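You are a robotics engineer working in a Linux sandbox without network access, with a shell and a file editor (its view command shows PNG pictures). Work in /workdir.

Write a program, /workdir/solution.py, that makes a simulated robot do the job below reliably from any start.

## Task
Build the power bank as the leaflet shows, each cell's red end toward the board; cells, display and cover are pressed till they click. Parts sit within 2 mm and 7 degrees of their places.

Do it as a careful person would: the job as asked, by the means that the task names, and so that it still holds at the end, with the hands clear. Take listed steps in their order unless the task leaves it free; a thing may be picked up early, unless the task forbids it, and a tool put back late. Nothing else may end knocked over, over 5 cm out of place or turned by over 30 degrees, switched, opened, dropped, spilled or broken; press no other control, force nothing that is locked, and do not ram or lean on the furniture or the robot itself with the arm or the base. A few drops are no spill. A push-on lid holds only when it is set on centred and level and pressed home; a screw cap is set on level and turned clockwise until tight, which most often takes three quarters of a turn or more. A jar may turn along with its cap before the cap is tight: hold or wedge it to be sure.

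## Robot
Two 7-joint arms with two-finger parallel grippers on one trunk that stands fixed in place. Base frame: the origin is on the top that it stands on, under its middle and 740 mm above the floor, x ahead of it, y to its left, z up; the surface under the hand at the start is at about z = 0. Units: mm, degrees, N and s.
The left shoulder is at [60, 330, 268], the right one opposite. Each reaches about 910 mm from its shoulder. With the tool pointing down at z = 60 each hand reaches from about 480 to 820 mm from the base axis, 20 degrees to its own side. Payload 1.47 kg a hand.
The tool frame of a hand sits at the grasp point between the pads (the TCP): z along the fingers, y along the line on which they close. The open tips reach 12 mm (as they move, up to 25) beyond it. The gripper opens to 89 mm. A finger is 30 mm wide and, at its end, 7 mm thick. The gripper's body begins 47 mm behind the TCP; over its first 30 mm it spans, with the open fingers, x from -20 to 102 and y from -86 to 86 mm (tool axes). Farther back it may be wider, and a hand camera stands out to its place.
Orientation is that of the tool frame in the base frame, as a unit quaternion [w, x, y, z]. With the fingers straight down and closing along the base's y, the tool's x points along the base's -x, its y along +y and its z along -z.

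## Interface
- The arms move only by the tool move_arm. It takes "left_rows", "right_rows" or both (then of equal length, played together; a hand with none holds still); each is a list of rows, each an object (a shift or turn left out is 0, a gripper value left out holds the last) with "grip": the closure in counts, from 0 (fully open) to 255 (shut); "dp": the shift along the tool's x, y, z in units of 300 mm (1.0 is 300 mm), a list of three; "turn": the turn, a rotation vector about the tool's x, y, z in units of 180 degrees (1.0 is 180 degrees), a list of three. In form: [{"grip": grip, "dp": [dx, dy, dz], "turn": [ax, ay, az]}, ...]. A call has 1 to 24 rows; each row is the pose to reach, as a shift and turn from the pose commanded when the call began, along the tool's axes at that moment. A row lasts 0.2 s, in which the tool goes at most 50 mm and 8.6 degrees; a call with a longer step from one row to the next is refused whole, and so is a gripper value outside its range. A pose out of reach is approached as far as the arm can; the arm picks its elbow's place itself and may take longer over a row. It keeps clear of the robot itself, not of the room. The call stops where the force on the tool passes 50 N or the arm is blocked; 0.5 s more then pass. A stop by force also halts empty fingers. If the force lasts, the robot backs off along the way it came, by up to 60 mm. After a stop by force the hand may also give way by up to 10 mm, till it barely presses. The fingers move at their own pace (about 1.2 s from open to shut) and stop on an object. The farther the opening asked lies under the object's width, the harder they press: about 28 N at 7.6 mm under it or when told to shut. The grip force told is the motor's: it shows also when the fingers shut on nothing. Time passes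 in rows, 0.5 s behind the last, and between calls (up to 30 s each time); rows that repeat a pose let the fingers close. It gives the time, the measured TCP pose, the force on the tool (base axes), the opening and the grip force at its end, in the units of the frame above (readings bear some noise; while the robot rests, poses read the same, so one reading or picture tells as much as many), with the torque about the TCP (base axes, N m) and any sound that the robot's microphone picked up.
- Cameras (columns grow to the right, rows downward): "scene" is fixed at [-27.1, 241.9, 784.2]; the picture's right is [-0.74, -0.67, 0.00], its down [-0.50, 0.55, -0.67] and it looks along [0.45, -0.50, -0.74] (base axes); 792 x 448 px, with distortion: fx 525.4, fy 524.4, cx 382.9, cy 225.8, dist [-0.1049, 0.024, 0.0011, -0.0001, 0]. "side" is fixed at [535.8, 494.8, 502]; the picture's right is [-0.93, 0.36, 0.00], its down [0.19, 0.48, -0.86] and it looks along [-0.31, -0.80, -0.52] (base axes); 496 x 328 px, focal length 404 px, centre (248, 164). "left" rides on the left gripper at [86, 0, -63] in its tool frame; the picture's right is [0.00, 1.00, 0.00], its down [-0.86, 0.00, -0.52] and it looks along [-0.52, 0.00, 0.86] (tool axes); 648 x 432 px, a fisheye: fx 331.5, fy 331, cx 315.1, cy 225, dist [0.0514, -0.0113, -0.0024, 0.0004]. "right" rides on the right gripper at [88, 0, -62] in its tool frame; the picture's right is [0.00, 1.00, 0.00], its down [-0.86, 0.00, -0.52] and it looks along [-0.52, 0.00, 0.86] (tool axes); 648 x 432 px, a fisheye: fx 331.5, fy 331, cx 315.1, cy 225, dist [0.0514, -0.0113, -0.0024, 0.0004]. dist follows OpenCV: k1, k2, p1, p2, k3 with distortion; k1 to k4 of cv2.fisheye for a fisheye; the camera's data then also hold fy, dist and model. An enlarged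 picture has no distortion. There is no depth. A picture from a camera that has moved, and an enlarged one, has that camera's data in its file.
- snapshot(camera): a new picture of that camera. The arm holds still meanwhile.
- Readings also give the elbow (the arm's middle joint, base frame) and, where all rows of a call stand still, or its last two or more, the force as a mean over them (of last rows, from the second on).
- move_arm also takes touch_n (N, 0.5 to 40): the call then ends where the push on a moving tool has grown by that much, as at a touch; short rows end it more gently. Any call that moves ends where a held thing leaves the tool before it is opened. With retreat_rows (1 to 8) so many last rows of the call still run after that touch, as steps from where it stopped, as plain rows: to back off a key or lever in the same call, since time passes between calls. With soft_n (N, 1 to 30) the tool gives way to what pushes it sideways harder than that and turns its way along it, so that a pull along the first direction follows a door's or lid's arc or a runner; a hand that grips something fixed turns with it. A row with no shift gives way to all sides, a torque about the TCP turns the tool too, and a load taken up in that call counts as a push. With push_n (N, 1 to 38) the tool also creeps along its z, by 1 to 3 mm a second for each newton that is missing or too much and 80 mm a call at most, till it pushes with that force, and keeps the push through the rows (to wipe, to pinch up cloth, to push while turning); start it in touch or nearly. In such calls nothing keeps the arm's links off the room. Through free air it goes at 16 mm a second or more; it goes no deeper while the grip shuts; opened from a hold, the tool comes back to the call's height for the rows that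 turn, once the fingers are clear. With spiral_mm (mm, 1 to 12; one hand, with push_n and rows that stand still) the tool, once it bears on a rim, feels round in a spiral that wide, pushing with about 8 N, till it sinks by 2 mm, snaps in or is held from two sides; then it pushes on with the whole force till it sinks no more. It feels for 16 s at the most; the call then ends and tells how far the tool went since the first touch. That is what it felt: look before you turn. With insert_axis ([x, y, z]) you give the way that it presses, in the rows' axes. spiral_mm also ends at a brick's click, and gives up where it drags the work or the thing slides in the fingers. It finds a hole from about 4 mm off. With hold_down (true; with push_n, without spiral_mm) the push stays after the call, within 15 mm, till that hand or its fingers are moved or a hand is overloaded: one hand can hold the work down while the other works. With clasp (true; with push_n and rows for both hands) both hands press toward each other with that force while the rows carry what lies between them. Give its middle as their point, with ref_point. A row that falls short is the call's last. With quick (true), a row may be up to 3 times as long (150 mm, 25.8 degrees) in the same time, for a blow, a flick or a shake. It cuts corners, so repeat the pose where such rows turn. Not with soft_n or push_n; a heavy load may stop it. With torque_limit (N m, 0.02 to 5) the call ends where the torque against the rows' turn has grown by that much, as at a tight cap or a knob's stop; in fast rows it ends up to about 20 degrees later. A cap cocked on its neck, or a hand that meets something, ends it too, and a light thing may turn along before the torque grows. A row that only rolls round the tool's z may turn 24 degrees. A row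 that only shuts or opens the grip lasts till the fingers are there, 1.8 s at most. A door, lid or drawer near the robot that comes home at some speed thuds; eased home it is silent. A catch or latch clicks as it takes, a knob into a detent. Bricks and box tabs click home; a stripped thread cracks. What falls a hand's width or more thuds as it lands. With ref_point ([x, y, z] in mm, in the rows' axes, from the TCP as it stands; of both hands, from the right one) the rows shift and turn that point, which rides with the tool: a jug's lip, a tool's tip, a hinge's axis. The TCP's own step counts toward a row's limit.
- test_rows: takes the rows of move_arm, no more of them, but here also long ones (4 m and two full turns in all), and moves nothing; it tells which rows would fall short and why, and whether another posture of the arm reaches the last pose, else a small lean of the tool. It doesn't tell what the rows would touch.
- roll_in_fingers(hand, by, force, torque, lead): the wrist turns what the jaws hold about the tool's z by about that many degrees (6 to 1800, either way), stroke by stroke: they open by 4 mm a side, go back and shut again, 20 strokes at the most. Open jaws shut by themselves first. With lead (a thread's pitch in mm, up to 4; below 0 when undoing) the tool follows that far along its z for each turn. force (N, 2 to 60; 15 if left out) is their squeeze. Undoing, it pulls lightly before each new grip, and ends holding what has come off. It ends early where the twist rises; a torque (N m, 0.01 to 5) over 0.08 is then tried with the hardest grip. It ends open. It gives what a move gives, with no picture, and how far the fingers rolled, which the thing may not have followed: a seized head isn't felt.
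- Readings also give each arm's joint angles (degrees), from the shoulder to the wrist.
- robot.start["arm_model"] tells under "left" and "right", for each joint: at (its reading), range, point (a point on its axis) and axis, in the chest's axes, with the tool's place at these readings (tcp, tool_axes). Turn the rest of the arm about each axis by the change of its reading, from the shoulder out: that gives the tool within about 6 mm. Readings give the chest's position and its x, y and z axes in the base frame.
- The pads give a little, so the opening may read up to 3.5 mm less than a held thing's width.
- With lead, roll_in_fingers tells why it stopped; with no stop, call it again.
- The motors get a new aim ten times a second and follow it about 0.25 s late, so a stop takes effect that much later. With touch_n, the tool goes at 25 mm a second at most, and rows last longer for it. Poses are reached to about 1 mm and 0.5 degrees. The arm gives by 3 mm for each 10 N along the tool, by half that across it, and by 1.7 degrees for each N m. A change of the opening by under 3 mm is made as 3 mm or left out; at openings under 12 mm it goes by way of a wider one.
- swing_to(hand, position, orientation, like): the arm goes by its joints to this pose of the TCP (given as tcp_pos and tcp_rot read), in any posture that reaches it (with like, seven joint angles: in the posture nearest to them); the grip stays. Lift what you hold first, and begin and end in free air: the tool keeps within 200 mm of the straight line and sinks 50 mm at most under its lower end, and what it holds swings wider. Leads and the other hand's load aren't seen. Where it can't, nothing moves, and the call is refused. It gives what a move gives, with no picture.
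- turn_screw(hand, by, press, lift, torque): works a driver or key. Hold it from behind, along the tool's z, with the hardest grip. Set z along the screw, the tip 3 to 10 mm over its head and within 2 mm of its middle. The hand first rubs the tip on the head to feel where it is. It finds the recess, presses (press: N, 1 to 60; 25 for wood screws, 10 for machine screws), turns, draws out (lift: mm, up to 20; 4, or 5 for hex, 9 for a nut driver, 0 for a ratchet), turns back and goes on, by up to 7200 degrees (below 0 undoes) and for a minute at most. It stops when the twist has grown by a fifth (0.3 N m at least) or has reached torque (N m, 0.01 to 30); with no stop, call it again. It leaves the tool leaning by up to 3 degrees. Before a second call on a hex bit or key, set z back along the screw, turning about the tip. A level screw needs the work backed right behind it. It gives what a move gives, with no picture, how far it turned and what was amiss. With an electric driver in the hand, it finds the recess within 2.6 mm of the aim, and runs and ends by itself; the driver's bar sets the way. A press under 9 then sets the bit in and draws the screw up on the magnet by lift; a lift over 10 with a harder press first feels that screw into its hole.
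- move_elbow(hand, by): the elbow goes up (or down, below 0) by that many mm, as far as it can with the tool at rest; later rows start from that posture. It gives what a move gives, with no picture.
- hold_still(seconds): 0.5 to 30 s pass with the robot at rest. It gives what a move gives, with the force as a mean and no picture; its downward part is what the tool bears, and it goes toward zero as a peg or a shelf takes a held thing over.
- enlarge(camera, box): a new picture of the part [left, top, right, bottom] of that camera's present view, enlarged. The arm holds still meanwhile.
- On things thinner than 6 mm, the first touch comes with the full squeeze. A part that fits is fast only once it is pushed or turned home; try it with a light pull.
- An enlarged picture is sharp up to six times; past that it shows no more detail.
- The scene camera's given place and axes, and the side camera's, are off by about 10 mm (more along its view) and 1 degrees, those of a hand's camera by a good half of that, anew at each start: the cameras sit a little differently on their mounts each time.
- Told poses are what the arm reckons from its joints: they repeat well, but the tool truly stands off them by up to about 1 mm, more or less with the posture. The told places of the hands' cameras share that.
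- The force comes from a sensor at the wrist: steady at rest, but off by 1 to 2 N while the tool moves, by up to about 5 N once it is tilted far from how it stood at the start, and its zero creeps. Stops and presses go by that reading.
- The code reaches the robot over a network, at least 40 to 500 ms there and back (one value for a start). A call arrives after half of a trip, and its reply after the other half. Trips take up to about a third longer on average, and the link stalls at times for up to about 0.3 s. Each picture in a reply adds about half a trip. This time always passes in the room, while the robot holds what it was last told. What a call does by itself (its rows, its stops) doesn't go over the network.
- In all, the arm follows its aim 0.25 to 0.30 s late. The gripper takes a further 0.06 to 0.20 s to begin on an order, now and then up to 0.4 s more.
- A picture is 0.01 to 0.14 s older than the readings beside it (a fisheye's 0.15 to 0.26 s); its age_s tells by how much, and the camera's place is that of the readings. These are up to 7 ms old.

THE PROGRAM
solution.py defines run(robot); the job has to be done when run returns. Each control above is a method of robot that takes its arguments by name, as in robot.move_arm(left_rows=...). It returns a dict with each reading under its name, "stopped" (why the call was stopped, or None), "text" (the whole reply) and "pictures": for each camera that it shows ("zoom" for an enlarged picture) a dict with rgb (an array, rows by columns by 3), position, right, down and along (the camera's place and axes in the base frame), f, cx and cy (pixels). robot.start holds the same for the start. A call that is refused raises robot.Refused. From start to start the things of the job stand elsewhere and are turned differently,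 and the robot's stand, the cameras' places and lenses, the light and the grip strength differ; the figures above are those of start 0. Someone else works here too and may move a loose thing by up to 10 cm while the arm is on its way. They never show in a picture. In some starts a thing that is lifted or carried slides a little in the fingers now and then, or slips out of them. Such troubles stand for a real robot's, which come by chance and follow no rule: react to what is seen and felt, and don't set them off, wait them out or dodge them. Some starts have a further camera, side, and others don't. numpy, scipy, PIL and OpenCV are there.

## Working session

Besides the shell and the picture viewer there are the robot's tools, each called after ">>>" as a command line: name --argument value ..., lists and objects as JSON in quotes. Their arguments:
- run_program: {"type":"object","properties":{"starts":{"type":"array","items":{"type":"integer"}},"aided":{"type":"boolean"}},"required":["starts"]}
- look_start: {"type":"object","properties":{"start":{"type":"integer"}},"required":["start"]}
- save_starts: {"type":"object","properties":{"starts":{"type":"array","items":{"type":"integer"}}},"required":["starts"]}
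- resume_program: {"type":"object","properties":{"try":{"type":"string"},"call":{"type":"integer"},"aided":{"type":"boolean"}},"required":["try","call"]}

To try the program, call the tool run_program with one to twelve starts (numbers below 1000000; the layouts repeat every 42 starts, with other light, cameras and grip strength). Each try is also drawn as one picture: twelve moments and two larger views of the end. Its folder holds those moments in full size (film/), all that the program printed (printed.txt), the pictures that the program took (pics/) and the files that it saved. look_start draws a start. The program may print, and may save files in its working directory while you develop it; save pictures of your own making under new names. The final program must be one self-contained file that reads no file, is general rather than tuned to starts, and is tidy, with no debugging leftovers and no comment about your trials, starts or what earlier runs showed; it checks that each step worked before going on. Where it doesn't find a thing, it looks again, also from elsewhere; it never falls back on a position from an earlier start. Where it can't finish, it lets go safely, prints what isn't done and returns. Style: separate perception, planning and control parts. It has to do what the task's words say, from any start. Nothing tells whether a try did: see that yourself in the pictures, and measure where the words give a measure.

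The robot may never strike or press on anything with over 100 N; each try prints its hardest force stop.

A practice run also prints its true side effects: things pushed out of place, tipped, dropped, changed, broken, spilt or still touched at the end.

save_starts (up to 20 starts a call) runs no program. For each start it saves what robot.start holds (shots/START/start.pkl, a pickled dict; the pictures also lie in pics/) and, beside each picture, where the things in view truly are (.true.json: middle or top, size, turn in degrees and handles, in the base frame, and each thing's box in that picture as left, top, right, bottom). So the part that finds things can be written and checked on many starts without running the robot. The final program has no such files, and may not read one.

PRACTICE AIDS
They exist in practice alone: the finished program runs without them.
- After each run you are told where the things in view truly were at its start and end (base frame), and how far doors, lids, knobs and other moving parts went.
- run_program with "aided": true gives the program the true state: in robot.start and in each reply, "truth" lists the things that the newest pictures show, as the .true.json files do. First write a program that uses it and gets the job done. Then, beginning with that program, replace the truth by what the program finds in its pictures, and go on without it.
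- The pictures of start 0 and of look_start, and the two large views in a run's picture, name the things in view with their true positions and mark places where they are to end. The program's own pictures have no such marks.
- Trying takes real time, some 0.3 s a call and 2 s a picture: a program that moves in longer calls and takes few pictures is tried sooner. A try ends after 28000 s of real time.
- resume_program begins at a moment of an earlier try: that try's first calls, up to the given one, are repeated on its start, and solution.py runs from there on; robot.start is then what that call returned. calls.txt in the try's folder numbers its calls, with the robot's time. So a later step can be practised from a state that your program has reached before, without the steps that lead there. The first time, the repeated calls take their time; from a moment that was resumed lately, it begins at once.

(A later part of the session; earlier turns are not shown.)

```bash
cd /workdir && cat src/j_task.py
```

```text
# ======================================================================== task

class Scout:
    """Finds the things with the hand camera and keeps track of where they lie."""
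    SHAPES = (CASE, COVER, CELL, BOARD, DISPLAY)
    SMALL = (BOARD, DISPLAY)
    VANTAGES = ((45, 340, 300, 0), (25, 340, 320, 45), (0, 340, 300, 0), (50, 380, 320, 35),
                (0, 340, 320, 40), (70, 330, 280, 0), (-15, 280, 280, 0))

    def __init__(self, pilot):
        self.pilot, self.hand, self.planner = pilot, pilot.hand, pilot.planner
        self.ground, self.leaflet_score = Ground(), 0.0
        self.loose = []      # the things on the bench, the case among them
        self.built = []      # the parts in the case: each shape with its place there
        self.reviews = []    # the tool poses from which troubles were looked into
        self.mirages = []    # the poses of finds that did not bear a closer look
        self.handled = set()    # the shapes of things that were reached for, and so may have fallen over

    # ---- what is known

    def known(self, *shapes):
        return [thing for thing in self.loose if thing.shape in shapes]

    @property
    def case(self):
        if not self.known(CASE):
            raise Trouble('the case is out of sight')
        return self.known(CASE)[0]

    def things(self, without=None):
        """All that lies on the bench; without the case, also without what is in it."""
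        loose = [thing for thing in self.loose if thing is not without]
        return (*loose, *(Thing(shape, case.pose @ place) for case in loose if case.shape is CASE
                          for shape, place in self.built))

    def lacking(self, shape):
        """How many things of a shape are still to be found."""
        needed = [CASE, *(part for part, _ in STEPS[len(self.built):])].count(shape)
        lies = (shape, *shape.fallen)
        return max(0, needed - len(self.known(*lies)) - (self.pilot.load.shape in lies))

    def is_taken(self, shape, place, but=None):
        """Whether a thing can't lie there, since another one does."""
        middle = apply(place, shape.middle)
        return any(distance(thing.pose, place) < 12 if thing.shape is shape
                   else CASE not in (shape, thing.shape) and thing.gap(middle) < 0 for thing in self.things(but))

    def looks(self, shape):
        """A shape as it looks by now."""
        return Case(self.built) if shape is CASE else shape

    # ---- looking from where the hand is

    def close_up(self, shape, place, margin, subject=None):
        """An enlarged picture of a thing that knows what else may hide it."""
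        view = self.hand.zoom(apply(place, shape.outline()), margin)
        if view is not None:
            others = list(self.things(subject))
            if self.pilot.held not in (None, subject):
                others.append(self.pilot.carried)
            view.blockers += [(thing.pose, *box) for thing in others for box in thing.shape.solids()]
        return view

    def refit(self, thing):
        """Measure a thing anew. Gives None if too little of it is in view; forgets it if it is gone."""
        view, looks = self.close_up(thing.shape, thing.pose, 14, thing), self.looks(thing.shape)
        if view is None or len(visible_edges(view, looks, thing.pose)[0]) < 50:
            return None
        fit = fit_lying(view, looks, thing.pose, 3, 3)
        if not fit.good(looks.evidence) and fit.good(0.45) and fit.shown < 0.6:
            return None
        if not fit.good(looks.evidence) or self.is_taken(thing.shape, fit.pose, thing):
            self.loose.remove(thing)
            return False
        thing.pose = fit.pose
        for case in self.known(CASE):
            if thing.shape is BOARD and lies_on(thing, case):
                glare = np.clip(difference(case.pose, fit.pose)[2] - Case.FLOOR, 0, Board.GLARE)
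                thing.pose = view.farther(fit.pose, glare)
        return True

    def confirm(self, thing, unseen_too=False):
        """Measure a thing anew and make sure that it is still about where it was."""
        there = self.refit(thing)
        if not (unseen_too if there is None else there):
            raise Trouble(f'the {thing.shape.name} is not seen where it was', thing)

    def refit_held(self):
        """Measure how the held part sits in the fingers; tells whether that could be made out."""
        self.hand.settle()
        self.pilot.check_hold()
        held, guess = self.pilot.held, self.pilot.carried.pose
        view = self.close_up(held.shape, guess, 10, held)
        fit = fit_held(view, held.shape, guess, int(abs(held.place[1, 1]) > 0.7))
        if fit.good(0.5):
            held.place = inverse(self.hand.pose) @ view.farther(fit.pose, -Board.SHADE * (held.shape is BOARD))
        return fit.good(0.5)

    def in_sight(self, view, points):
        """Which points lie on the bench, and not under or behind the leaflet."""
        room = self.planner.room
        seen = (box_distance(points, np.eye(4), (*BENCH[0], -99), (*BENCH[1], 99)) < 8) & (room.base_gap(points) > 0)
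        if room.leaflet:
            sheet = room.leaflet.pose @ Leaflet.SHEET, (-215, 15, -8), (215, 310, -6)
            seen &= (room.leaflet.gap(points) > -6) & ~view.hidden(points, [sheet])
        return seen

    def scan(self, tint_map, shapes, anywhere):
        """Seek the lacking things by their colours: upright before fallen, and in the open before on other things."""
        view = tint_map.view
        for shape, fallen, on_things in itertools.product(shapes, (False, True), (False, True)[:1 + anywhere]):
            def allowed(points):
                return (self.in_sight(view, points) & apart(points, self.known(shape))
                        & (apart(points, self.things()) != on_things))

            lies = shape.fallen * (shape in self.handled) if fallen else (shape,)
            if lies and self.lacking(shape):
                strayed = anywhere or shape in self.handled
                for guess, _ in tint_map.propose(lies[0], allowed, self.lacking(shape) + 2 + strayed, strayed):
                    if self.lacking(shape) and apart(guess[None, :3, 3], self.known(shape))[0]:
                        self.examine(lies, on_top(view, lies[0], guess, self.things()) if on_things else guess)

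    def examine(self, lies, guess):
        """Count a thing as found if a close-up bears out one of these shapes."""
        view, fitter = self.close_up(lies[0], guess, 18), fit_lying if self.hand.camera.calibrated else fit_roughly
        fits = {shape: fitter(view, self.looks(shape), guess, 8, shape.vagueness) for shape in lies}
        for shape, fit in sorted(fits.items(), key=lambda entry: -entry[1].quality):
            if (fit.good(shape.evidence + tilt_of(fit.pose) / 200) and fit.shown > 0.5
                    and self.in_sight(view, fit.pose[None, :3, 3])[0] and not self.is_taken(shape, fit.pose)
                    and all(distance(fit.pose, place) > 15 for place in self.mirages)):
                self.loose.append(Thing(shape, fit.pose))
                return

    def sweep(self, shapes, anywhere=False, spots=()):
        """Seek the lacking things from where the hand is; the small ones also round some spots and each other."""
        view, small = self.hand.snapshot(), [shape for shape in shapes if shape in self.SMALL]
        bench = bench_colour(view)

        def scan_round(points):
            for point in points:
                if any(map(self.lacking, small)) and view.inside(view.project(point), 30):
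                    self.scan(TintMap(self.hand.zoom([point], 105), bench), small, anywhere)

        tint_map = TintMap(view, bench)
        self.ground.add(tint_map)
        scan_round(spots)
        self.scan(tint_map, shapes, anywhere)
        if self.leaflet_score < 0.5:
            for place, score in tint_map.propose(LEAFLET, lambda points: points[:, 0] > 400, 1):
                if score > max(self.leaflet_score, 0.28):
                    self.planner.room.leaflet, self.leaflet_score = Thing(LEAFLET, place), score
        scan_round([thing.middle for thing in self.known(*self.SMALL)])

    # ---- looking from elsewhere

    def find(self, shapes, leaflet_score=0.0):
        """Go from vantage to vantage until all things of these shapes are found; gives the new finds."""
        before = list(self.loose)
        tiles = [(x, y, 5) for x in range(90, 600, 160) for y in range(-400, 180, 160)]
        for thorough, spot in itertools.product((False, True), self.VANTAGES):
            if not any(map(self.lacking, shapes)) and (thorough or self.leaflet_score >= leaflet_score):
                break
            if self.pilot.go_to_any([vantage(self.planner, *spot)], self.things()):
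                self.sweep(shapes, thorough, tiles * thorough)
        missing = [shape.name for shape in shapes if self.lacking(shape)]
        if missing:
            self.mirages.clear()
            raise Trouble('not found: ' + ', '.join(missing), weight=5)
        return [thing for thing in self.loose if thing not in before]

    def regain(self, shapes):
        """Find those things of these shapes that were lost, and look closely at each."""
        finds = self.find(shapes)
        for thing in finds:
            self.review(thing.middle)
        if any(map(self.lacking, shapes)):
            self.mirages += [thing.pose for thing in finds if thing not in self.loose]
            raise Trouble('a find does not bear a closer look')

    def fresh_looks(self, point):
        """The tool poses not yet tried from which the camera sees a point."""
        return [tool for tool in looks_at(self.planner, self.hand.mount, self.pilot.load, point, 193)
                if not any(near(tool, old, 25) for old in self.reviews)]

    def review(self, point):
        """Look at what lies round a point, from a side not yet tried, and seek there what is lacking."""
        if not self.pilot.held:
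            self.pilot.open_to(OPEN, self.things())
        point = np.r_[point[:2], 10]
        tools = sorted(self.fresh_looks(point)[:9], key=lambda tool: angle_between(tool, self.hand.pose))
        if self.pilot.go_to_any(tools, self.things()):
            self.reviews.append(self.hand.pose)
            if any(map(self.lacking, self.SHAPES)):
                self.sweep(self.SHAPES, True, [point])
            nearby = [thing for thing in self.loose if thing.gap(point) < (110 if thing.shape is CASE else 50)]
            if False in list(map(self.refit, nearby)):
                self.sweep(self.SHAPES, True, [point])

    def calibrate(self):
        """Learn how the camera sits on the hand, from views of the case from many sides."""
        case, sightings = self.case, []
        self.reviews = most_varied(self.fresh_looks(case.middle), 8)
        for tool in self.reviews:
            if self.pilot.go_to_any([tool], self.things()):
                view = self.close_up(CASE, case.pose, 20, case)
                fit = fit_roughly(view, CASE, case.pose, 20, 4)
                if fit.good(0.8):
                    case.pose = fit.pose
                    sightings.append((view, fit.pose))
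        self.loose.clear()
        place = calibrate(self.hand.camera, sightings)
        if place is None:
            raise Trouble('the views of the case disagree', weight=3)
        self.ground, self.leaflet_score, self.loose, self.reviews = Ground(), 0.0, [Thing(CASE, place)], []


class Builder:
    """Takes the leaflet's steps. Each pass does what the known state asks for, so troubles only cost a pass."""
    PLAIN_GRIP = 22.0    # a part that has no grip this plain is first laid somewhere else
    PATIENCE = 14        # troubles that one step may meet
    LEANS = (0, 10, 20, 30)

    def __init__(self, robot):
        self.hand, self.spare = Hand(robot, 'right'), Hand(robot, 'left')
        arm, self.spare_arm = Arm(robot.start, 'right'), Arm(robot.start, 'left')
        self.planner = Planner(arm, Room(arm.shoulder, self.spare_arm.shoulder))
        self.pilot = Pilot(self.hand, self.planner)
        self.scout = Scout(self.pilot)
        self.checked_case, self.failed_grips = None, []
        self.clicks, self.silent_presses = 0, 0

    def build(self):
        """Tells whether all steps were done."""
        park(self.spare, self.spare_arm)
        scout, troubles, last = self.scout, 0, None
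        while len(scout.built) < len(STEPS) and troubles <= self.PATIENCE:
            try:
                if last is not None:
                    self.recover(last)
                    last = None
                if self.advance(*self.step):
                    troubles, self.failed_grips, scout.reviews, scout.mirages = 0, [], [], []
            except Trouble as trouble:
                troubles, last = troubles + trouble.weight, trouble
                print(f'{self.step[0].name}: {trouble}')
        return len(scout.built) == len(STEPS)

    @property
    def step(self):
        """The next part's shape and its seat in the case; the display's seat follows the board."""
        shape, seat = STEPS[len(self.scout.built)]
        if shape is DISPLAY:
            off = np.clip(difference(Case.BOARD_SEAT, self.scout.built[0][1]), -Case.BOARD_ROOM, Case.BOARD_ROOM)
            seat = nudged(Case.BOARD_SEAT, off) @ Board.DISPLAY_SEAT
        return shape, seat

    def advance(self, shape, seat):
        """Do the next thing toward a step; tells whether the step is done."""
        scout = self.scout
        if not self.hand.camera.calibrated:
            scout.find([CASE])
            scout.calibrate()
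            scout.find(scout.SHAPES, 0.45)
        scout.regain([CASE] if self.pilot.held else scout.SHAPES)
        if self.pilot.held:
            if self.pilot.held.shape is shape:
                self.place(shape, seat)
            else:
                self.put_aside()
            return False
        for part in scout.known(shape):
            if (self.rests_on(part, seat) or self.raised_end(part, seat)) and self.silent_presses < 3:
                self.press_home(part, seat)
                return True
        if shape is COVER and not scout.reviews:
            scout.review(scout.case.middle)
        fallen = scout.known(*shape.fallen)
        if fallen:
            self.tip_over(fallen[0])
        else:
            self.make_case_workable()
            self.fetch(shape, seat)
        return False

    def recover(self, trouble):
        """Come clear of whatever the hand is near, and look into the trouble."""
        point = trouble.thing.middle if trouble.thing else self.hand.pose[:3, 3]
        low = self.hand.pose[2, 3] < 120
        if self.hand.pose[2, 3] < 65:
            self.pilot.back_off(CARRY if self.pilot.held else 35)
        if self.hand.camera.calibrated and (trouble.thing or low):
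            self.scout.review(point)

    def finish(self):
        """Lay down what is still held and take the hand away."""
        try:
            if self.pilot.held:
                self.put_aside()
            self.pilot.go_to_any([raised(self.planner.hub, 100), self.planner.hub], self.scout.things())
        except Trouble as trouble:
            print(trouble)

    # ---- taking

    def plan(self, thing, releases, limit, hovering=False):
        """A way to take a thing; the more grips have failed, the more the next one has to differ from them."""
        tool, unlike = self.hand.pose, min(3 + 2 * len(self.failed_grips), 13)
        grips = [grip for grip in all_grips(thing, tool, limit) if (not hovering or near(grip.hover, tool, 25))
                 and not any(near(grip.tool, failed, unlike) for failed in self.failed_grips)]
        for others in self.surroundings(thing):
            plan = plan_transfer(self.planner, self.pilot.here, thing, grips, others, releases, hovering)
            if plan:
                return plan
        return None

    def surroundings(self, thing):
        """The other things; if it lies in the case, then once more, with room for the fingers in the bays."""
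        others = self.scout.things(thing)
        yield others
        if thing.shape is not CASE and lies_on(thing, self.scout.case):
            yield [Thing(HollowCase(), other.pose) if other.shape is CASE else other for other in others]

    @contextmanager
    def trying(self, *tools):
        """Grips at these tool poses are not chosen again if there is trouble."""
        self.failed_grips += tools
        yield
        del self.failed_grips[-len(tools):]

    def take(self, thing, releases, limit=np.inf):
        """Take a thing by a grip that suits one of releases(load); tells whether there was such a grip."""
        pilot, scout = self.pilot, self.scout
        for _ in range(3):
            plan = self.plan(thing, releases, limit)
            if plan is None:
                return False
            with self.trying(plan.grip.tool):
                pilot.begin(plan.begin, scout.things())
                pilot.open_to(plan.grip.opening, scout.things())
                pilot.make(Move(plan.grip.hover, pilot.load, scout.things(), free=True))
            scout.confirm(thing)
            for other in list(scout.loose):
                if other is not thing and other.gap(apply(plan.grip.tool, (0, 0, 20))) < plan.grip.opening / 2 + 25:
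                    scout.confirm(other, unseen_too=True)
            plan = self.plan(thing, releases, limit, hovering=True)
            if plan:
                break
        else:
            raise Trouble(f'no grip of the {thing.shape.name} bears a closer look', thing)
        scout.handled.add(thing.shape)
        with self.trying(plan.grip.tool, plan.grip.tool @ pose(rotation=rot('z', 180))):
            pilot.close_on(thing, plan.grip)
        scout.loose.remove(thing)
        pilot.back_off(CARRY)
        return True

    def fetch(self, shape, seat):
        """Take a part for its seat; an awkward one is laid in the open first."""
        def take_any(limit):
            return any(self.take(part, lambda load: self.seat_releases(load, seat, part), limit)
                       for part in self.choices(shape, seat))

        self.clicks, self.silent_presses = self.hand.clicks, 0
        if take_any(self.PLAIN_GRIP):
            return
        moved = any(map(self.move_away, self.choices(shape, seat)))
        if not ((moved and take_any(self.PLAIN_GRIP)) or take_any(np.inf)):
            self.make_room([*self.choices(shape, seat), Thing(shape, self.scout.case.pose @ seat)], 'take')

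    def choices(self, shape, seat):
        """The parts for a seat, the nearest first; but if some lie on the case, only those."""
        case = self.scout.case
        parts = sorted(self.scout.known(shape), key=lambda part: distance(part.pose, case.pose @ seat))
        return [part for part in parts if lies_on(part, case)] or parts

    def make_room(self, parts, purpose):
        """With no way to any of these parts, lay a thing elsewhere that hems one of them in, or shove the part."""
        self.failed_grips.clear()
        for part, thing in sorted(itertools.product(parts, self.scout.loose), key=lambda pair: spacing(*pair)):
            if spacing(part, thing) < 25 and apart(part.middle[None], [thing])[0] and self.move_away(thing):
                raise Trouble(f'the {thing.shape.name} was in the way', part)
        for part in parts:
            if part in self.scout.loose:
                self.shove(part)
        raise Trouble(f'there is no way to {purpose} the {parts[0].shape.name}', parts[0], 3)

    def shove(self, part):
        """Move a part that the fingers can't get round with their shut tips, if there is a way to."""
        pilot, hand, scout = self.pilot, self.hand, self.scout
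        for shift, tools in itertools.islice(shoves(self.planner, part, list(self.surroundings(part))[-1]), 4):
            pilot.open_to(0, scout.things())
            if pilot.go_to_any([raised(tool, 20) for tool in tools], scout.things()):
                pilot.feel_to(raised(hand.pose, -23), 4.0, 1.5)
                pilot.feel_to(shifted(hand.pose, shift), 12.0)
                part.pose = shifted(part.pose, shift)
                raise Trouble(f'the {part.shape.name} was out of reach of a grip and was shoved', part)

    # ---- laying things elsewhere

    def spare_places(self, thing):
        return free_places(self.planner, thing, self.scout.things(thing), self.scout.ground)

    def take_for(self, thing, places):
        return self.take(thing, lambda load: set_down_poses(load, places, 1.2))

    def shift(self, thing, places):
        """Lay a thing at one of the places; tells whether there was a way to take it."""
        if not self.take_for(thing, places):
            return False
        self.lay_down(places)
        return True

    def move_away(self, thing):
        """Lay a thing in the open; the case, where the hand can work at it."""
        places = self.spare_places(thing)
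        if thing.shape is CASE:
            places = list(itertools.islice((place for place in places[:60] if workable(self.planner, place, 0)), 6))
        return self.shift(thing, places)

    def put_aside(self):
        self.lay_down(self.spare_places(self.pilot.carried))

    def lay_down(self, places):
        thing = self.set_down(places)
        self.scout.loose.append(thing)
        self.scout.confirm(thing)

    def set_down(self, places):
        """Lower the held thing at one of the places until it touches, and let go."""
        pilot, scout = self.pilot, self.scout
        if pilot.held.shape in scout.SHAPES:
            scout.refit_held()
        for tools in (set_down_poses(pilot.held, places, -9)[:400], as_held(self.hand.pose, pilot.carried, places)):
            stops = self.planner.in_reach([raised(tool, 30) for tool in tools], pilot.held)
            if pilot.go_to_any(stops[:24], scout.things()):
                break
        else:
            raise Trouble(f'there is no place for the {pilot.held.shape.name}')
        pilot.feel_to(raised(self.hand.pose, -35), 4.0)
        return pilot.let_go()

    def tip_over(self, part):
        """Turn a fallen part onto its next face. If the hand can't lean so far there, first lay it where it can."""
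        def tipped(places):
            return [place @ tip for place in places for tip in part.shape.tipped()]

        def handy(place):
            return self.plan(Thing(part.shape, place), lambda load: set_down_poses(load, tipped([place]), 1.2), np.inf)

        places, name = self.spare_places(part), part.shape.name
        if self.take_for(part, tipped(places)):
            raise Trouble(f'the {name} lay on a wrong face and was tipped over', self.set_down(tipped(places)))
        outward = [place for place in places if abs(wrap(yaw_of(place) - self.planner.bearing(place[:3, 3]))) < 25]
        if self.shift(part, list(itertools.islice(filter(handy, outward[::4][:20]), 5))):
            raise Trouble(f'the {name} lies on a wrong face')
        self.make_room([part], 'turn')

    def make_case_workable(self):
        """Lay the case elsewhere if the hand has no room to work at it."""
        case = self.scout.case
        if self.checked_case is None or distance(self.checked_case, case.pose) > 10:
            if not any(workable(self.planner, case.pose, lean) for lean in (0, self.LEANS[-1])):
                self.move_away(case)
            self.checked_case = self.scout.case.pose

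    # ---- building in

    def seat_releases(self, load, seat, part=None):
        return seat_releases(self.planner, load, self.scout.case.pose @ seat, self.scout.things(part))

    def place(self, shape, seat):
        """Bring the held part over its seat, line it up by sight, lower it and let go."""
        pilot, scout = self.pilot, self.scout
        if not any(self.lower(shape, seat) for _ in range(3)):
            self.begin_anew(f'the {shape.name} does not go down into its seat')
        part = pilot.let_go()
        scout.loose.append(part)
        if shape is not COVER:
            scout.confirm(scout.case)
        part.pose = scout.case.pose @ raised(seat, shape.proud)
        scout.confirm(part)
        if not self.rests_on(part, seat):
            raise Trouble(f'the {shape.name} lies askew', part)

    def lower(self, shape, seat):
        """One attempt to lower the held part onto its seat; tells whether it got there."""
        pilot, scout = self.pilot, self.scout
        # The cover would hide the case, so it stops beside it for the look.
        asides = np.outer((72, -72) if shape is COVER else (0,), scout.case.pose[:3, 1])
        stops = [raised(shifted(tool, aside), CARRY) for tool in self.seat_releases(pilot.held, seat)
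                 for aside in asides]
        if not pilot.go_to_any(stops, scout.things()):
            self.begin_anew(f'there is no way to the seat of the {shape.name}')
        self.look_at_held()
        scout.confirm(scout.case)
        pilot.make(Move(raised(self.release(seat), 8), pilot.held, scout.things(), free=shape is COVER))
        self.look_at_held()
        if shape is not COVER:
            scout.confirm(scout.case)
        release = self.release(seat)
        pilot.slide(raised(release, 4), 3.0)
        return pilot.feel_to(raised(release, -0.3), 4.0, 1.5) < shape.play[2]

    def begin_anew(self, reason):
        """Lay the held part aside, so that it can be taken in a better way."""
        self.put_aside()
        raise Trouble(reason, self.scout.case)

    def look_at_held(self):
        if not self.scout.refit_held():
            self.begin_anew(f'the {self.pilot.held.shape.name} does not sit in the fingers as it should')

    def release(self, seat):
        releases = self.seat_releases(self.pilot.held, seat)
        if not releases:
            self.begin_anew('the fingers have no room at the seat')
        return min(releases, key=lambda tool: angle_between(tool, self.hand.pose))

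    def rests_on(self, part, seat):
        off = difference(self.scout.case.pose @ seat, part.pose)
        off[2] -= np.clip(off[2], 0, part.shape.proud)
        return np.all(np.abs(off) <= part.shape.play)

    def raised_end(self, part, seat):
        """Which end of a cell (1 or -1, else 0) stands up over its bay while the other one is down in it."""
        x, y, z, _, pitch, yaw = difference(self.scout.case.pose @ seat, part.pose)
        tilted_in_bay = part.shape is CELL and max(abs(x), 2 * abs(y), abs(yaw)) < 4 and z < 9.5
        return -np.sign(pitch) if tilted_in_bay and 5.5 < abs(pitch) < 14 else 0

    def press_home(self, part, seat):
        """Press a resting part with the shut finger tips until it clicks, and count it as built in."""
        scout, shape, end = self.scout, part.shape, self.raised_end(part, seat)
        found_home = self.silent_presses and difference(scout.case.pose @ seat, part.pose)[2] < shape.proud / 3
        if shape.presses and (end or not found_home):
            self.press(part if end else Thing(shape, scout.case.pose @ raised(seat, shape.proud)), end)
            if self.hand.clicks == self.clicks:
                self.silent_presses += 1
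                raise Trouble(f'the {shape.name} did not click', part)
        self.clicks, self.silent_presses = self.hand.clicks, 0
        scout.loose.remove(part)
        scout.built.append((shape, inverse(scout.case.pose) @ part.pose if shape is BOARD else seat))

    def press(self, part, end):
        """Press down on a part, harder each time, until there is a click; on a raised end, also toward the other."""
        pilot, hand, shape = self.pilot, self.hand, part.shape
        spot = flat_pose(*apply(part.pose, (20 * end, 0, shape.high[2])), yaw_of(part.pose)) if end else part.face
        way = -end * spot[:3, 0] - (0, 0, 1)
        hand.set_width(0)
        if not any(pilot.go_to_any([raised(tool, 12) for tool in press_poses(spot, hand.pose, lean)],
                                   self.scout.things()) for lean in self.LEANS):
            raise Trouble(f'there is no way to press the {shape.name}', part, 3)
        touching = raised(hand.pose, -12)
        for force in shape.presses:
            pilot.slide(shifted(touching, -3 * way), 5.0)
            pilot.feel_to(shifted(touching, (3 + shape.proud + 0.35 * force) * way), force, 1.5)
            if hand.clicks > self.clicks:
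                break
        pilot.slide(raised(touching, 12), 8.0)


def run(robot):
    builder = Builder(robot)
    try:
        done = builder.build()
    finally:
        builder.finish()
    left = [shape.name for shape, _ in STEPS[len(builder.scout.built):]]
    print('The power bank is built.' if done else 'Not built in: ' + ', '.join(left))
```

```bash
cd /workdir && cat src/h_grips.py
```

```text
@dataclass(eq=False)
class Grip:
    """A tool pose that takes a part, and where the part then is in the tool frame."""
    hold: Hold
    tool: np.ndarray
    place: np.ndarray
    opening: float
    cost: float

    def back(self, length):
        return nudged(self.tool, (0, 0, -length, 0, 0, 0))

    @property
    def hover(self):
        return self.back(55)


def skewed_extent(shape, hold, skew):
    """How much farther a part reaches toward each finger when the hand is skewed against it."""
    half, length = hold.width / 2, shape.high[1 if hold.turn else 0]
    c, s = np.cos(np.radians(skew)), abs(np.sin(np.radians(skew)))
    return round(min(half * c + length * s, (half + 15 * s) / c) - half)


def all_grips(thing, tool_now, limit):
    """The grips of a thing up to a cost, the plainest first; of equals, the one that the tool turns less for."""
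    grips, shape = [], thing.shape
    for hold in shape.holds:
        back, across = pose((0, 0, -tip_reach(hold.width))), rot('z', hold.turn)
        askew = [(rot('x', roll) @ rot('z', skew), abs(roll) * (1 if roll in shape.rolls else 5) + 2 * abs(skew),
                  skewed_extent(shape, hold, skew)) for roll in hold.rolls for skew in hold.skews]
        for pitch, flip in itertools.product(np.arange(-hold.pitch, hold.pitch + 1, 10), (0, 180)):
            lean = rot('y', pitch)
            rotation = across @ lean @ rot('z', flip) @ DOWN
            # A leaning finger holds with its lower corner, which therefore comes near the middle.
            corner = 15 * np.sign(pitch) * (max(0.0, 1 - abs(pitch) / 40) * np.eye(3)[0] - lean[:, 0])
            sink = min(0.07 * abs(pitch), 2.4) * (shape.low[2] < 0)
            for (rank, level), offset in itertools.product(enumerate(hold.levels), hold.offsets):
                tool = pose(across @ (corner + (offset, 0, level - sink)), rotation) @ back
                cost = hold.cost + 0.4 * abs(offset - hold.offsets[0]) + 0.6 * abs(pitch) + 5 * rank
                # The shutting fingers turn a skewed part about this point, till it is square to them.
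                pivot, place = np.array((0 if hold.turn else offset, 0, 0)), inverse(tool)
                grips += [Grip(hold, thing.pose @ pose(pivot - turn @ pivot, turn) @ tool, place,
                               hold.width + 2 * (play + wider), cost + more + tight)
                          for turn, more, wider in askew for play, tight in hold.plays
                          if cost + more + tight <= limit]
    return sorted(grips, key=lambda grip: grip.cost - grip.tool[:3, 0] @ tool_now[:3, 0])


def clear_grips(planner, grips, others):
    """Those of the grips for which the hand has room, each with the swivels that reach it."""
    for first in range(0, len(grips), 120):
        batch, found = grips[first:first + 120], []
        for opening in {grip.opening for grip in batch}:
            group, load = [grip for grip in batch if grip.opening == opening], Load(opening)
            margins = planner.hand_margins(np.array([grip.tool for grip in group]), load, others)[0]
            group = list(itertools.compress(group, margins.min(axis=1) >= 0))
            if group:
                found += zip(group, planner.reachable(np.array([grip.tool for grip in group]), load))
        yield from sorted((entry for entry in found if entry[1].any()), key=lambda entry: batch.index(entry[0]))


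def release_width(width):
    return width + 4.5


def seat_releases(planner, load, seat, things):
    """Tool poses from which the held part can be let go onto its seat, the gentlest first."""
    shape, found = load.shape, []
    falls = np.arange(0, shape.drop + 0.1, 0.5)
    for roll in shape.rolls:
        tools = np.array([seat @ pose((0, 0, shape.proud + fall), rot('x', roll)) @ inverse(load.place)
                          for fall in falls])
        clear = planner.hand_margins(tools, Load(release_width(load.width)), things)[0].min(axis=1) >= 0
        if clear.any():
            found.append((falls[clear][0] + 0.5 * abs(roll), tools[clear][0]))
    return [tool for _, tool in sorted(found, key=lambda entry: entry[0])]


def free_places(planner, thing, others, ground):
    """Poses at which a thing could lie well in reach and well apart from the others; on even ground first."""
    shape, spots = thing.shape, np.mgrid[160:460:20, -330:30:20].reshape(2, -1).T
    radii = np.linalg.norm(spots - planner.arm.shoulder[:2], axis=1)
    footprint = grid((shape.low[0] - 4, shape.high[0] + 4), (shape.low[1] - 12, shape.high[1] + 12), 0, (13, 5))
    found = []
    for (x, y), turn in itertools.product(spots[(radii > 280) & (radii < 440)], (0, 30, -30, 60, -60, 90, -90, 180)):
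        place = flat_pose(x, y, 1.5 - shape.low[2], yaw_of(thing.pose) + turn)
        points = apply(place, footprint)
        if all(other.gap(points).min() > 12 for other in others) and planner.room.gap(points).min() > 70:
            evenness = ground.evenness(points[thing.gap(points) > 10])
            found.append((distance(place, thing.pose) + 0.3 * abs(turn) - 3000 * min(evenness, 0.97), place))
    return [place for _, place in sorted(found, key=lambda entry: entry[0])]


def set_down_poses(load, places, clearance):
    """The tool poses that bring the held part to one of the places and leave the hand so high over the bench."""
    tools, spheres = np.reshape(places, (-1, 4, 4)) @ inverse(load.place), hand_spheres(load.width)
    return tools[np.min(tools[:, 2, :3] @ spheres[:, :3].T + tools[:, 2, 3:] - spheres[:, 3], axis=1) > clearance]


def as_held(tool, thing, places):
    """The tool poses that bring a held thing down at one of the places just as it is turned."""
    height = thing.outline()[:, 2].min()
    return [shifted(tool, (*(place[:2, 3] - thing.pose[:2, 3]), -height)) for place in places[:400]]


def lies_on(part, case):
    """Whether some of a part is over the case."""
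    points = apply(inverse(case.pose), np.r_[part.outline(), [part.middle]])
    return bool(np.any(np.all(np.abs(points[:, :2]) < np.array(case.shape.high[:2]) - 2, axis=1)))


def spacing(a, b):
    """About how far two things are apart."""
    low, high = a.shape.low, a.shape.high
    points = grid((low[0], high[0]), (low[1], high[1]), a.shape.middle[2], (9, 3))
    return float(b.gap(apply(a.pose, points)).min())


def pick_moves(thing, grip, others, hovering):
    empty, held = Load(grip.opening), Load(grip.hold.width, thing.shape, grip.place)
    above = grip.back(APPROACH[0]) if hovering else grip.hover
    return [Move(above, empty, (thing, *others), free=not hovering), Move(grip.tool, empty, others),
            Move(raised(grip.tool, CARRY), held, others)]


def place_moves(load, release, others):
    return [Move(raised(release, 40), load, others, free=True), Move(release, load, others)]


@dataclass
class Transfer:
    begin: Beginning
    grip: Grip
    release: np.ndarray


def plan_transfer(planner, here, thing, grips, others, releases, hovering):
    """A way to take a thing by one of the grips and bring it to one of releases(load).

    A hand that hovers already keeps its posture, and may use up some of the margins left for the unforeseen."""
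    tried, slack = [], 5.0 * hovering
    for grip, swivels in clear_grips(planner, grips, others):
        if sum(angle_between(grip.tool, tool) < 1 for tool in tried) >= 2:
            continue
        load = Load(grip.hold.width, thing.shape, grip.place)
        goals = planner.in_reach(releases(load)[:24], load)[:3]
        if not len(goals):
            continue
        for begin in [here] if hovering else planner.beginnings(here, swivels):
            angles = planner.rehearse(begin.angles, begin.tool, pick_moves(thing, grip, others, hovering), slack)
            for goal in goals if angles is not None else ():
                lifted = raised(grip.tool, CARRY)
                if planner.rehearse(angles, lifted, place_moves(load, goal, others), slack) is not None:
                    return Transfer(begin, grip, goal)
        tried.append(grip.tool)
        if len(tried) > 30:
            break
    return None


def tip_poses(spot, leans):
    """Tool poses that put the shut finger tips on a spot: with each pitch and roll, their lowest edge."""
    return [spot @ pose(rotation=rot('z', turn) @ rot('y', pitch) @ rot('x', roll) @ DOWN)
            @ pose((15 * np.sign(pitch), 7 * np.sign(roll), -tip_reach(0)))
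            for pitch, roll in leans for turn in range(0, 360, 30)]


def press_poses(spot, tool_now, lean):
    """Tool poses that press on a spot; along its x and least turned first."""
    return sorted(tip_poses(spot, {(lean, 0), (-lean, 0)}),
                  key=lambda tool: -tool[:3, 0] @ tool_now[:3, 0] - 9 * abs(tool[:3, 0] @ spot[:3, 0]))


def shoves(planner, thing, others):
    """Ways to push a thing with the shut finger tips to where it has several grips; the shortest first.

    Each is a shift and the tool poses, just behind the thing, that it may begin from."""
    shape, shut, yaw = thing.shape, Load(0), yaw_of(thing.pose)
    leans = itertools.product((0, 20, -20, 40, -40, 55, -55), (0, 12, -12, 25, -25, 40, -40))
    tips = np.array(tip_poses(flat_pose(0, 0, 0, yaw), sorted(leans, key=np.linalg.norm)))
    body = apply(thing.pose, grid(*np.c_[shape.low, shape.high][:2], shape.middle[2], (7, 5)))
    grips, foot = all_grips(thing, planner.hub, 70), np.r_[thing.middle[:2], thing.outline()[:, 2].min() + 6]

    def is_clear(tools, things):
        return planner.hand_margins(tools, shut, things)[0].min(axis=1) >= 0

    for length, heading in itertools.product((2.5, 5, 8, 12, 18, 30, 60, 100, 150), range(0, 360, 30)):
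        way, across, _ = rot('z', yaw + heading).T
        swept = body + np.linspace(0, length, 9)[:, None, None] * way
        gaps = np.min([planner.room.gap(swept), *(other.gap(swept) for other in others)], axis=(0, 2))
        moved = clear_grips(planner, [replace(grip, tool=shifted(grip.tool, length * way)) for grip in grips], others)
        if gaps.min() < min(gaps[0], 0) - 1 or len(list(itertools.islice(moved, 6))) < 6:
            continue
        rear, side = (np.max((body - thing.middle) @ axis) for axis in (way, across))
        tools = np.concatenate([pose(foot + share * side * across - (rear + more) * way) @ tips
                                for share in (0, 0.6, -0.6) for more in (3, 8, 13, 18)])
        tools, shift = tools[is_clear(tools, (thing, *others))], (length + 5.5) * way
        tools = tools[~is_clear(pose(5.5 * way) @ tools, (thing,))]
        for share in (0.25, 0.5, 0.75, 1):
            tools = tools[is_clear(pose(share * shift) @ tools, others)]
        tools = planner.in_reach(tools[::1 + len(tools) // 200], shut)
        if len(tools):
            yield shift, tools[:12]


def workable(planner, place, lean):
    """Whether the hand can bring every part to a case at this pose and press it, leaning no more than so."""
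    for shape, seat in STEPS:
        part = Thing(shape, place @ seat)
        grips = all_grips(part, planner.hub, 0.6 * lean + 1)
        if (next(clear_grips(planner, grips, ()), None) is None
                or not len(planner.in_reach(press_poses(part.face, planner.hub, lean), Load(0)))):
            return False
    return True


def look_pose(mount, point, distance_mm, heading, pitch=0.0, roll=0.0):
    """The tool pose from which the camera (at 'mount' in the tool frame) has a point in its middle."""
    rotation = rot('z', heading) @ DOWN @ rot('y', pitch) @ rot('x', roll)
    return pose(point - rotation @ apply(mount, (0, 0, distance_mm)), rotation)


def looks_at(planner, mount, load, point, distance_mm):
    """The tool poses in reach from which the camera sees a point; the plainest first."""
    return planner.in_reach([look_pose(mount, point, distance_mm, 180 + planner.bearing(point) + turn, pitch, roll)
                             for pitch, roll in ((0, 0), (20, 0), (5, 20), (5, -20), (-15, 0), (35, 0))
                             for turn in (0, 35, -35, 70, -70, 105, -105, 140, -140)], load)


def most_varied(tools, count):
    """Some of the tool poses that differ most in their turn, in the order of their headings."""
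    chosen = list(tools[:1])
    while len(chosen) < min(count, len(tools)):
        ways = np.array([np.r_[tool[:3, 0], 3 * tool[:3, 2]] for tool in (*chosen, *tools)])
        gaps = np.linalg.norm(ways[len(chosen):, None] - ways[:len(chosen)], axis=-1).min(axis=1)
        chosen.append(tools[gaps.argmax()])
    return sorted(chosen, key=lambda tool: wrap(course_of(tool)[3] - course_of(tools[0])[3]))


def vantage(planner, bearing, radius, height, pitch):
    """A tool pose high over the bench, with the camera on the side away from the arm's base."""
    x, y, _ = planner.arm.shoulder + rot('z', bearing) @ (radius, 0, 0)
    return pose((x, y, height), rot('z', bearing + 180) @ DOWN @ rot('y', pitch))
```

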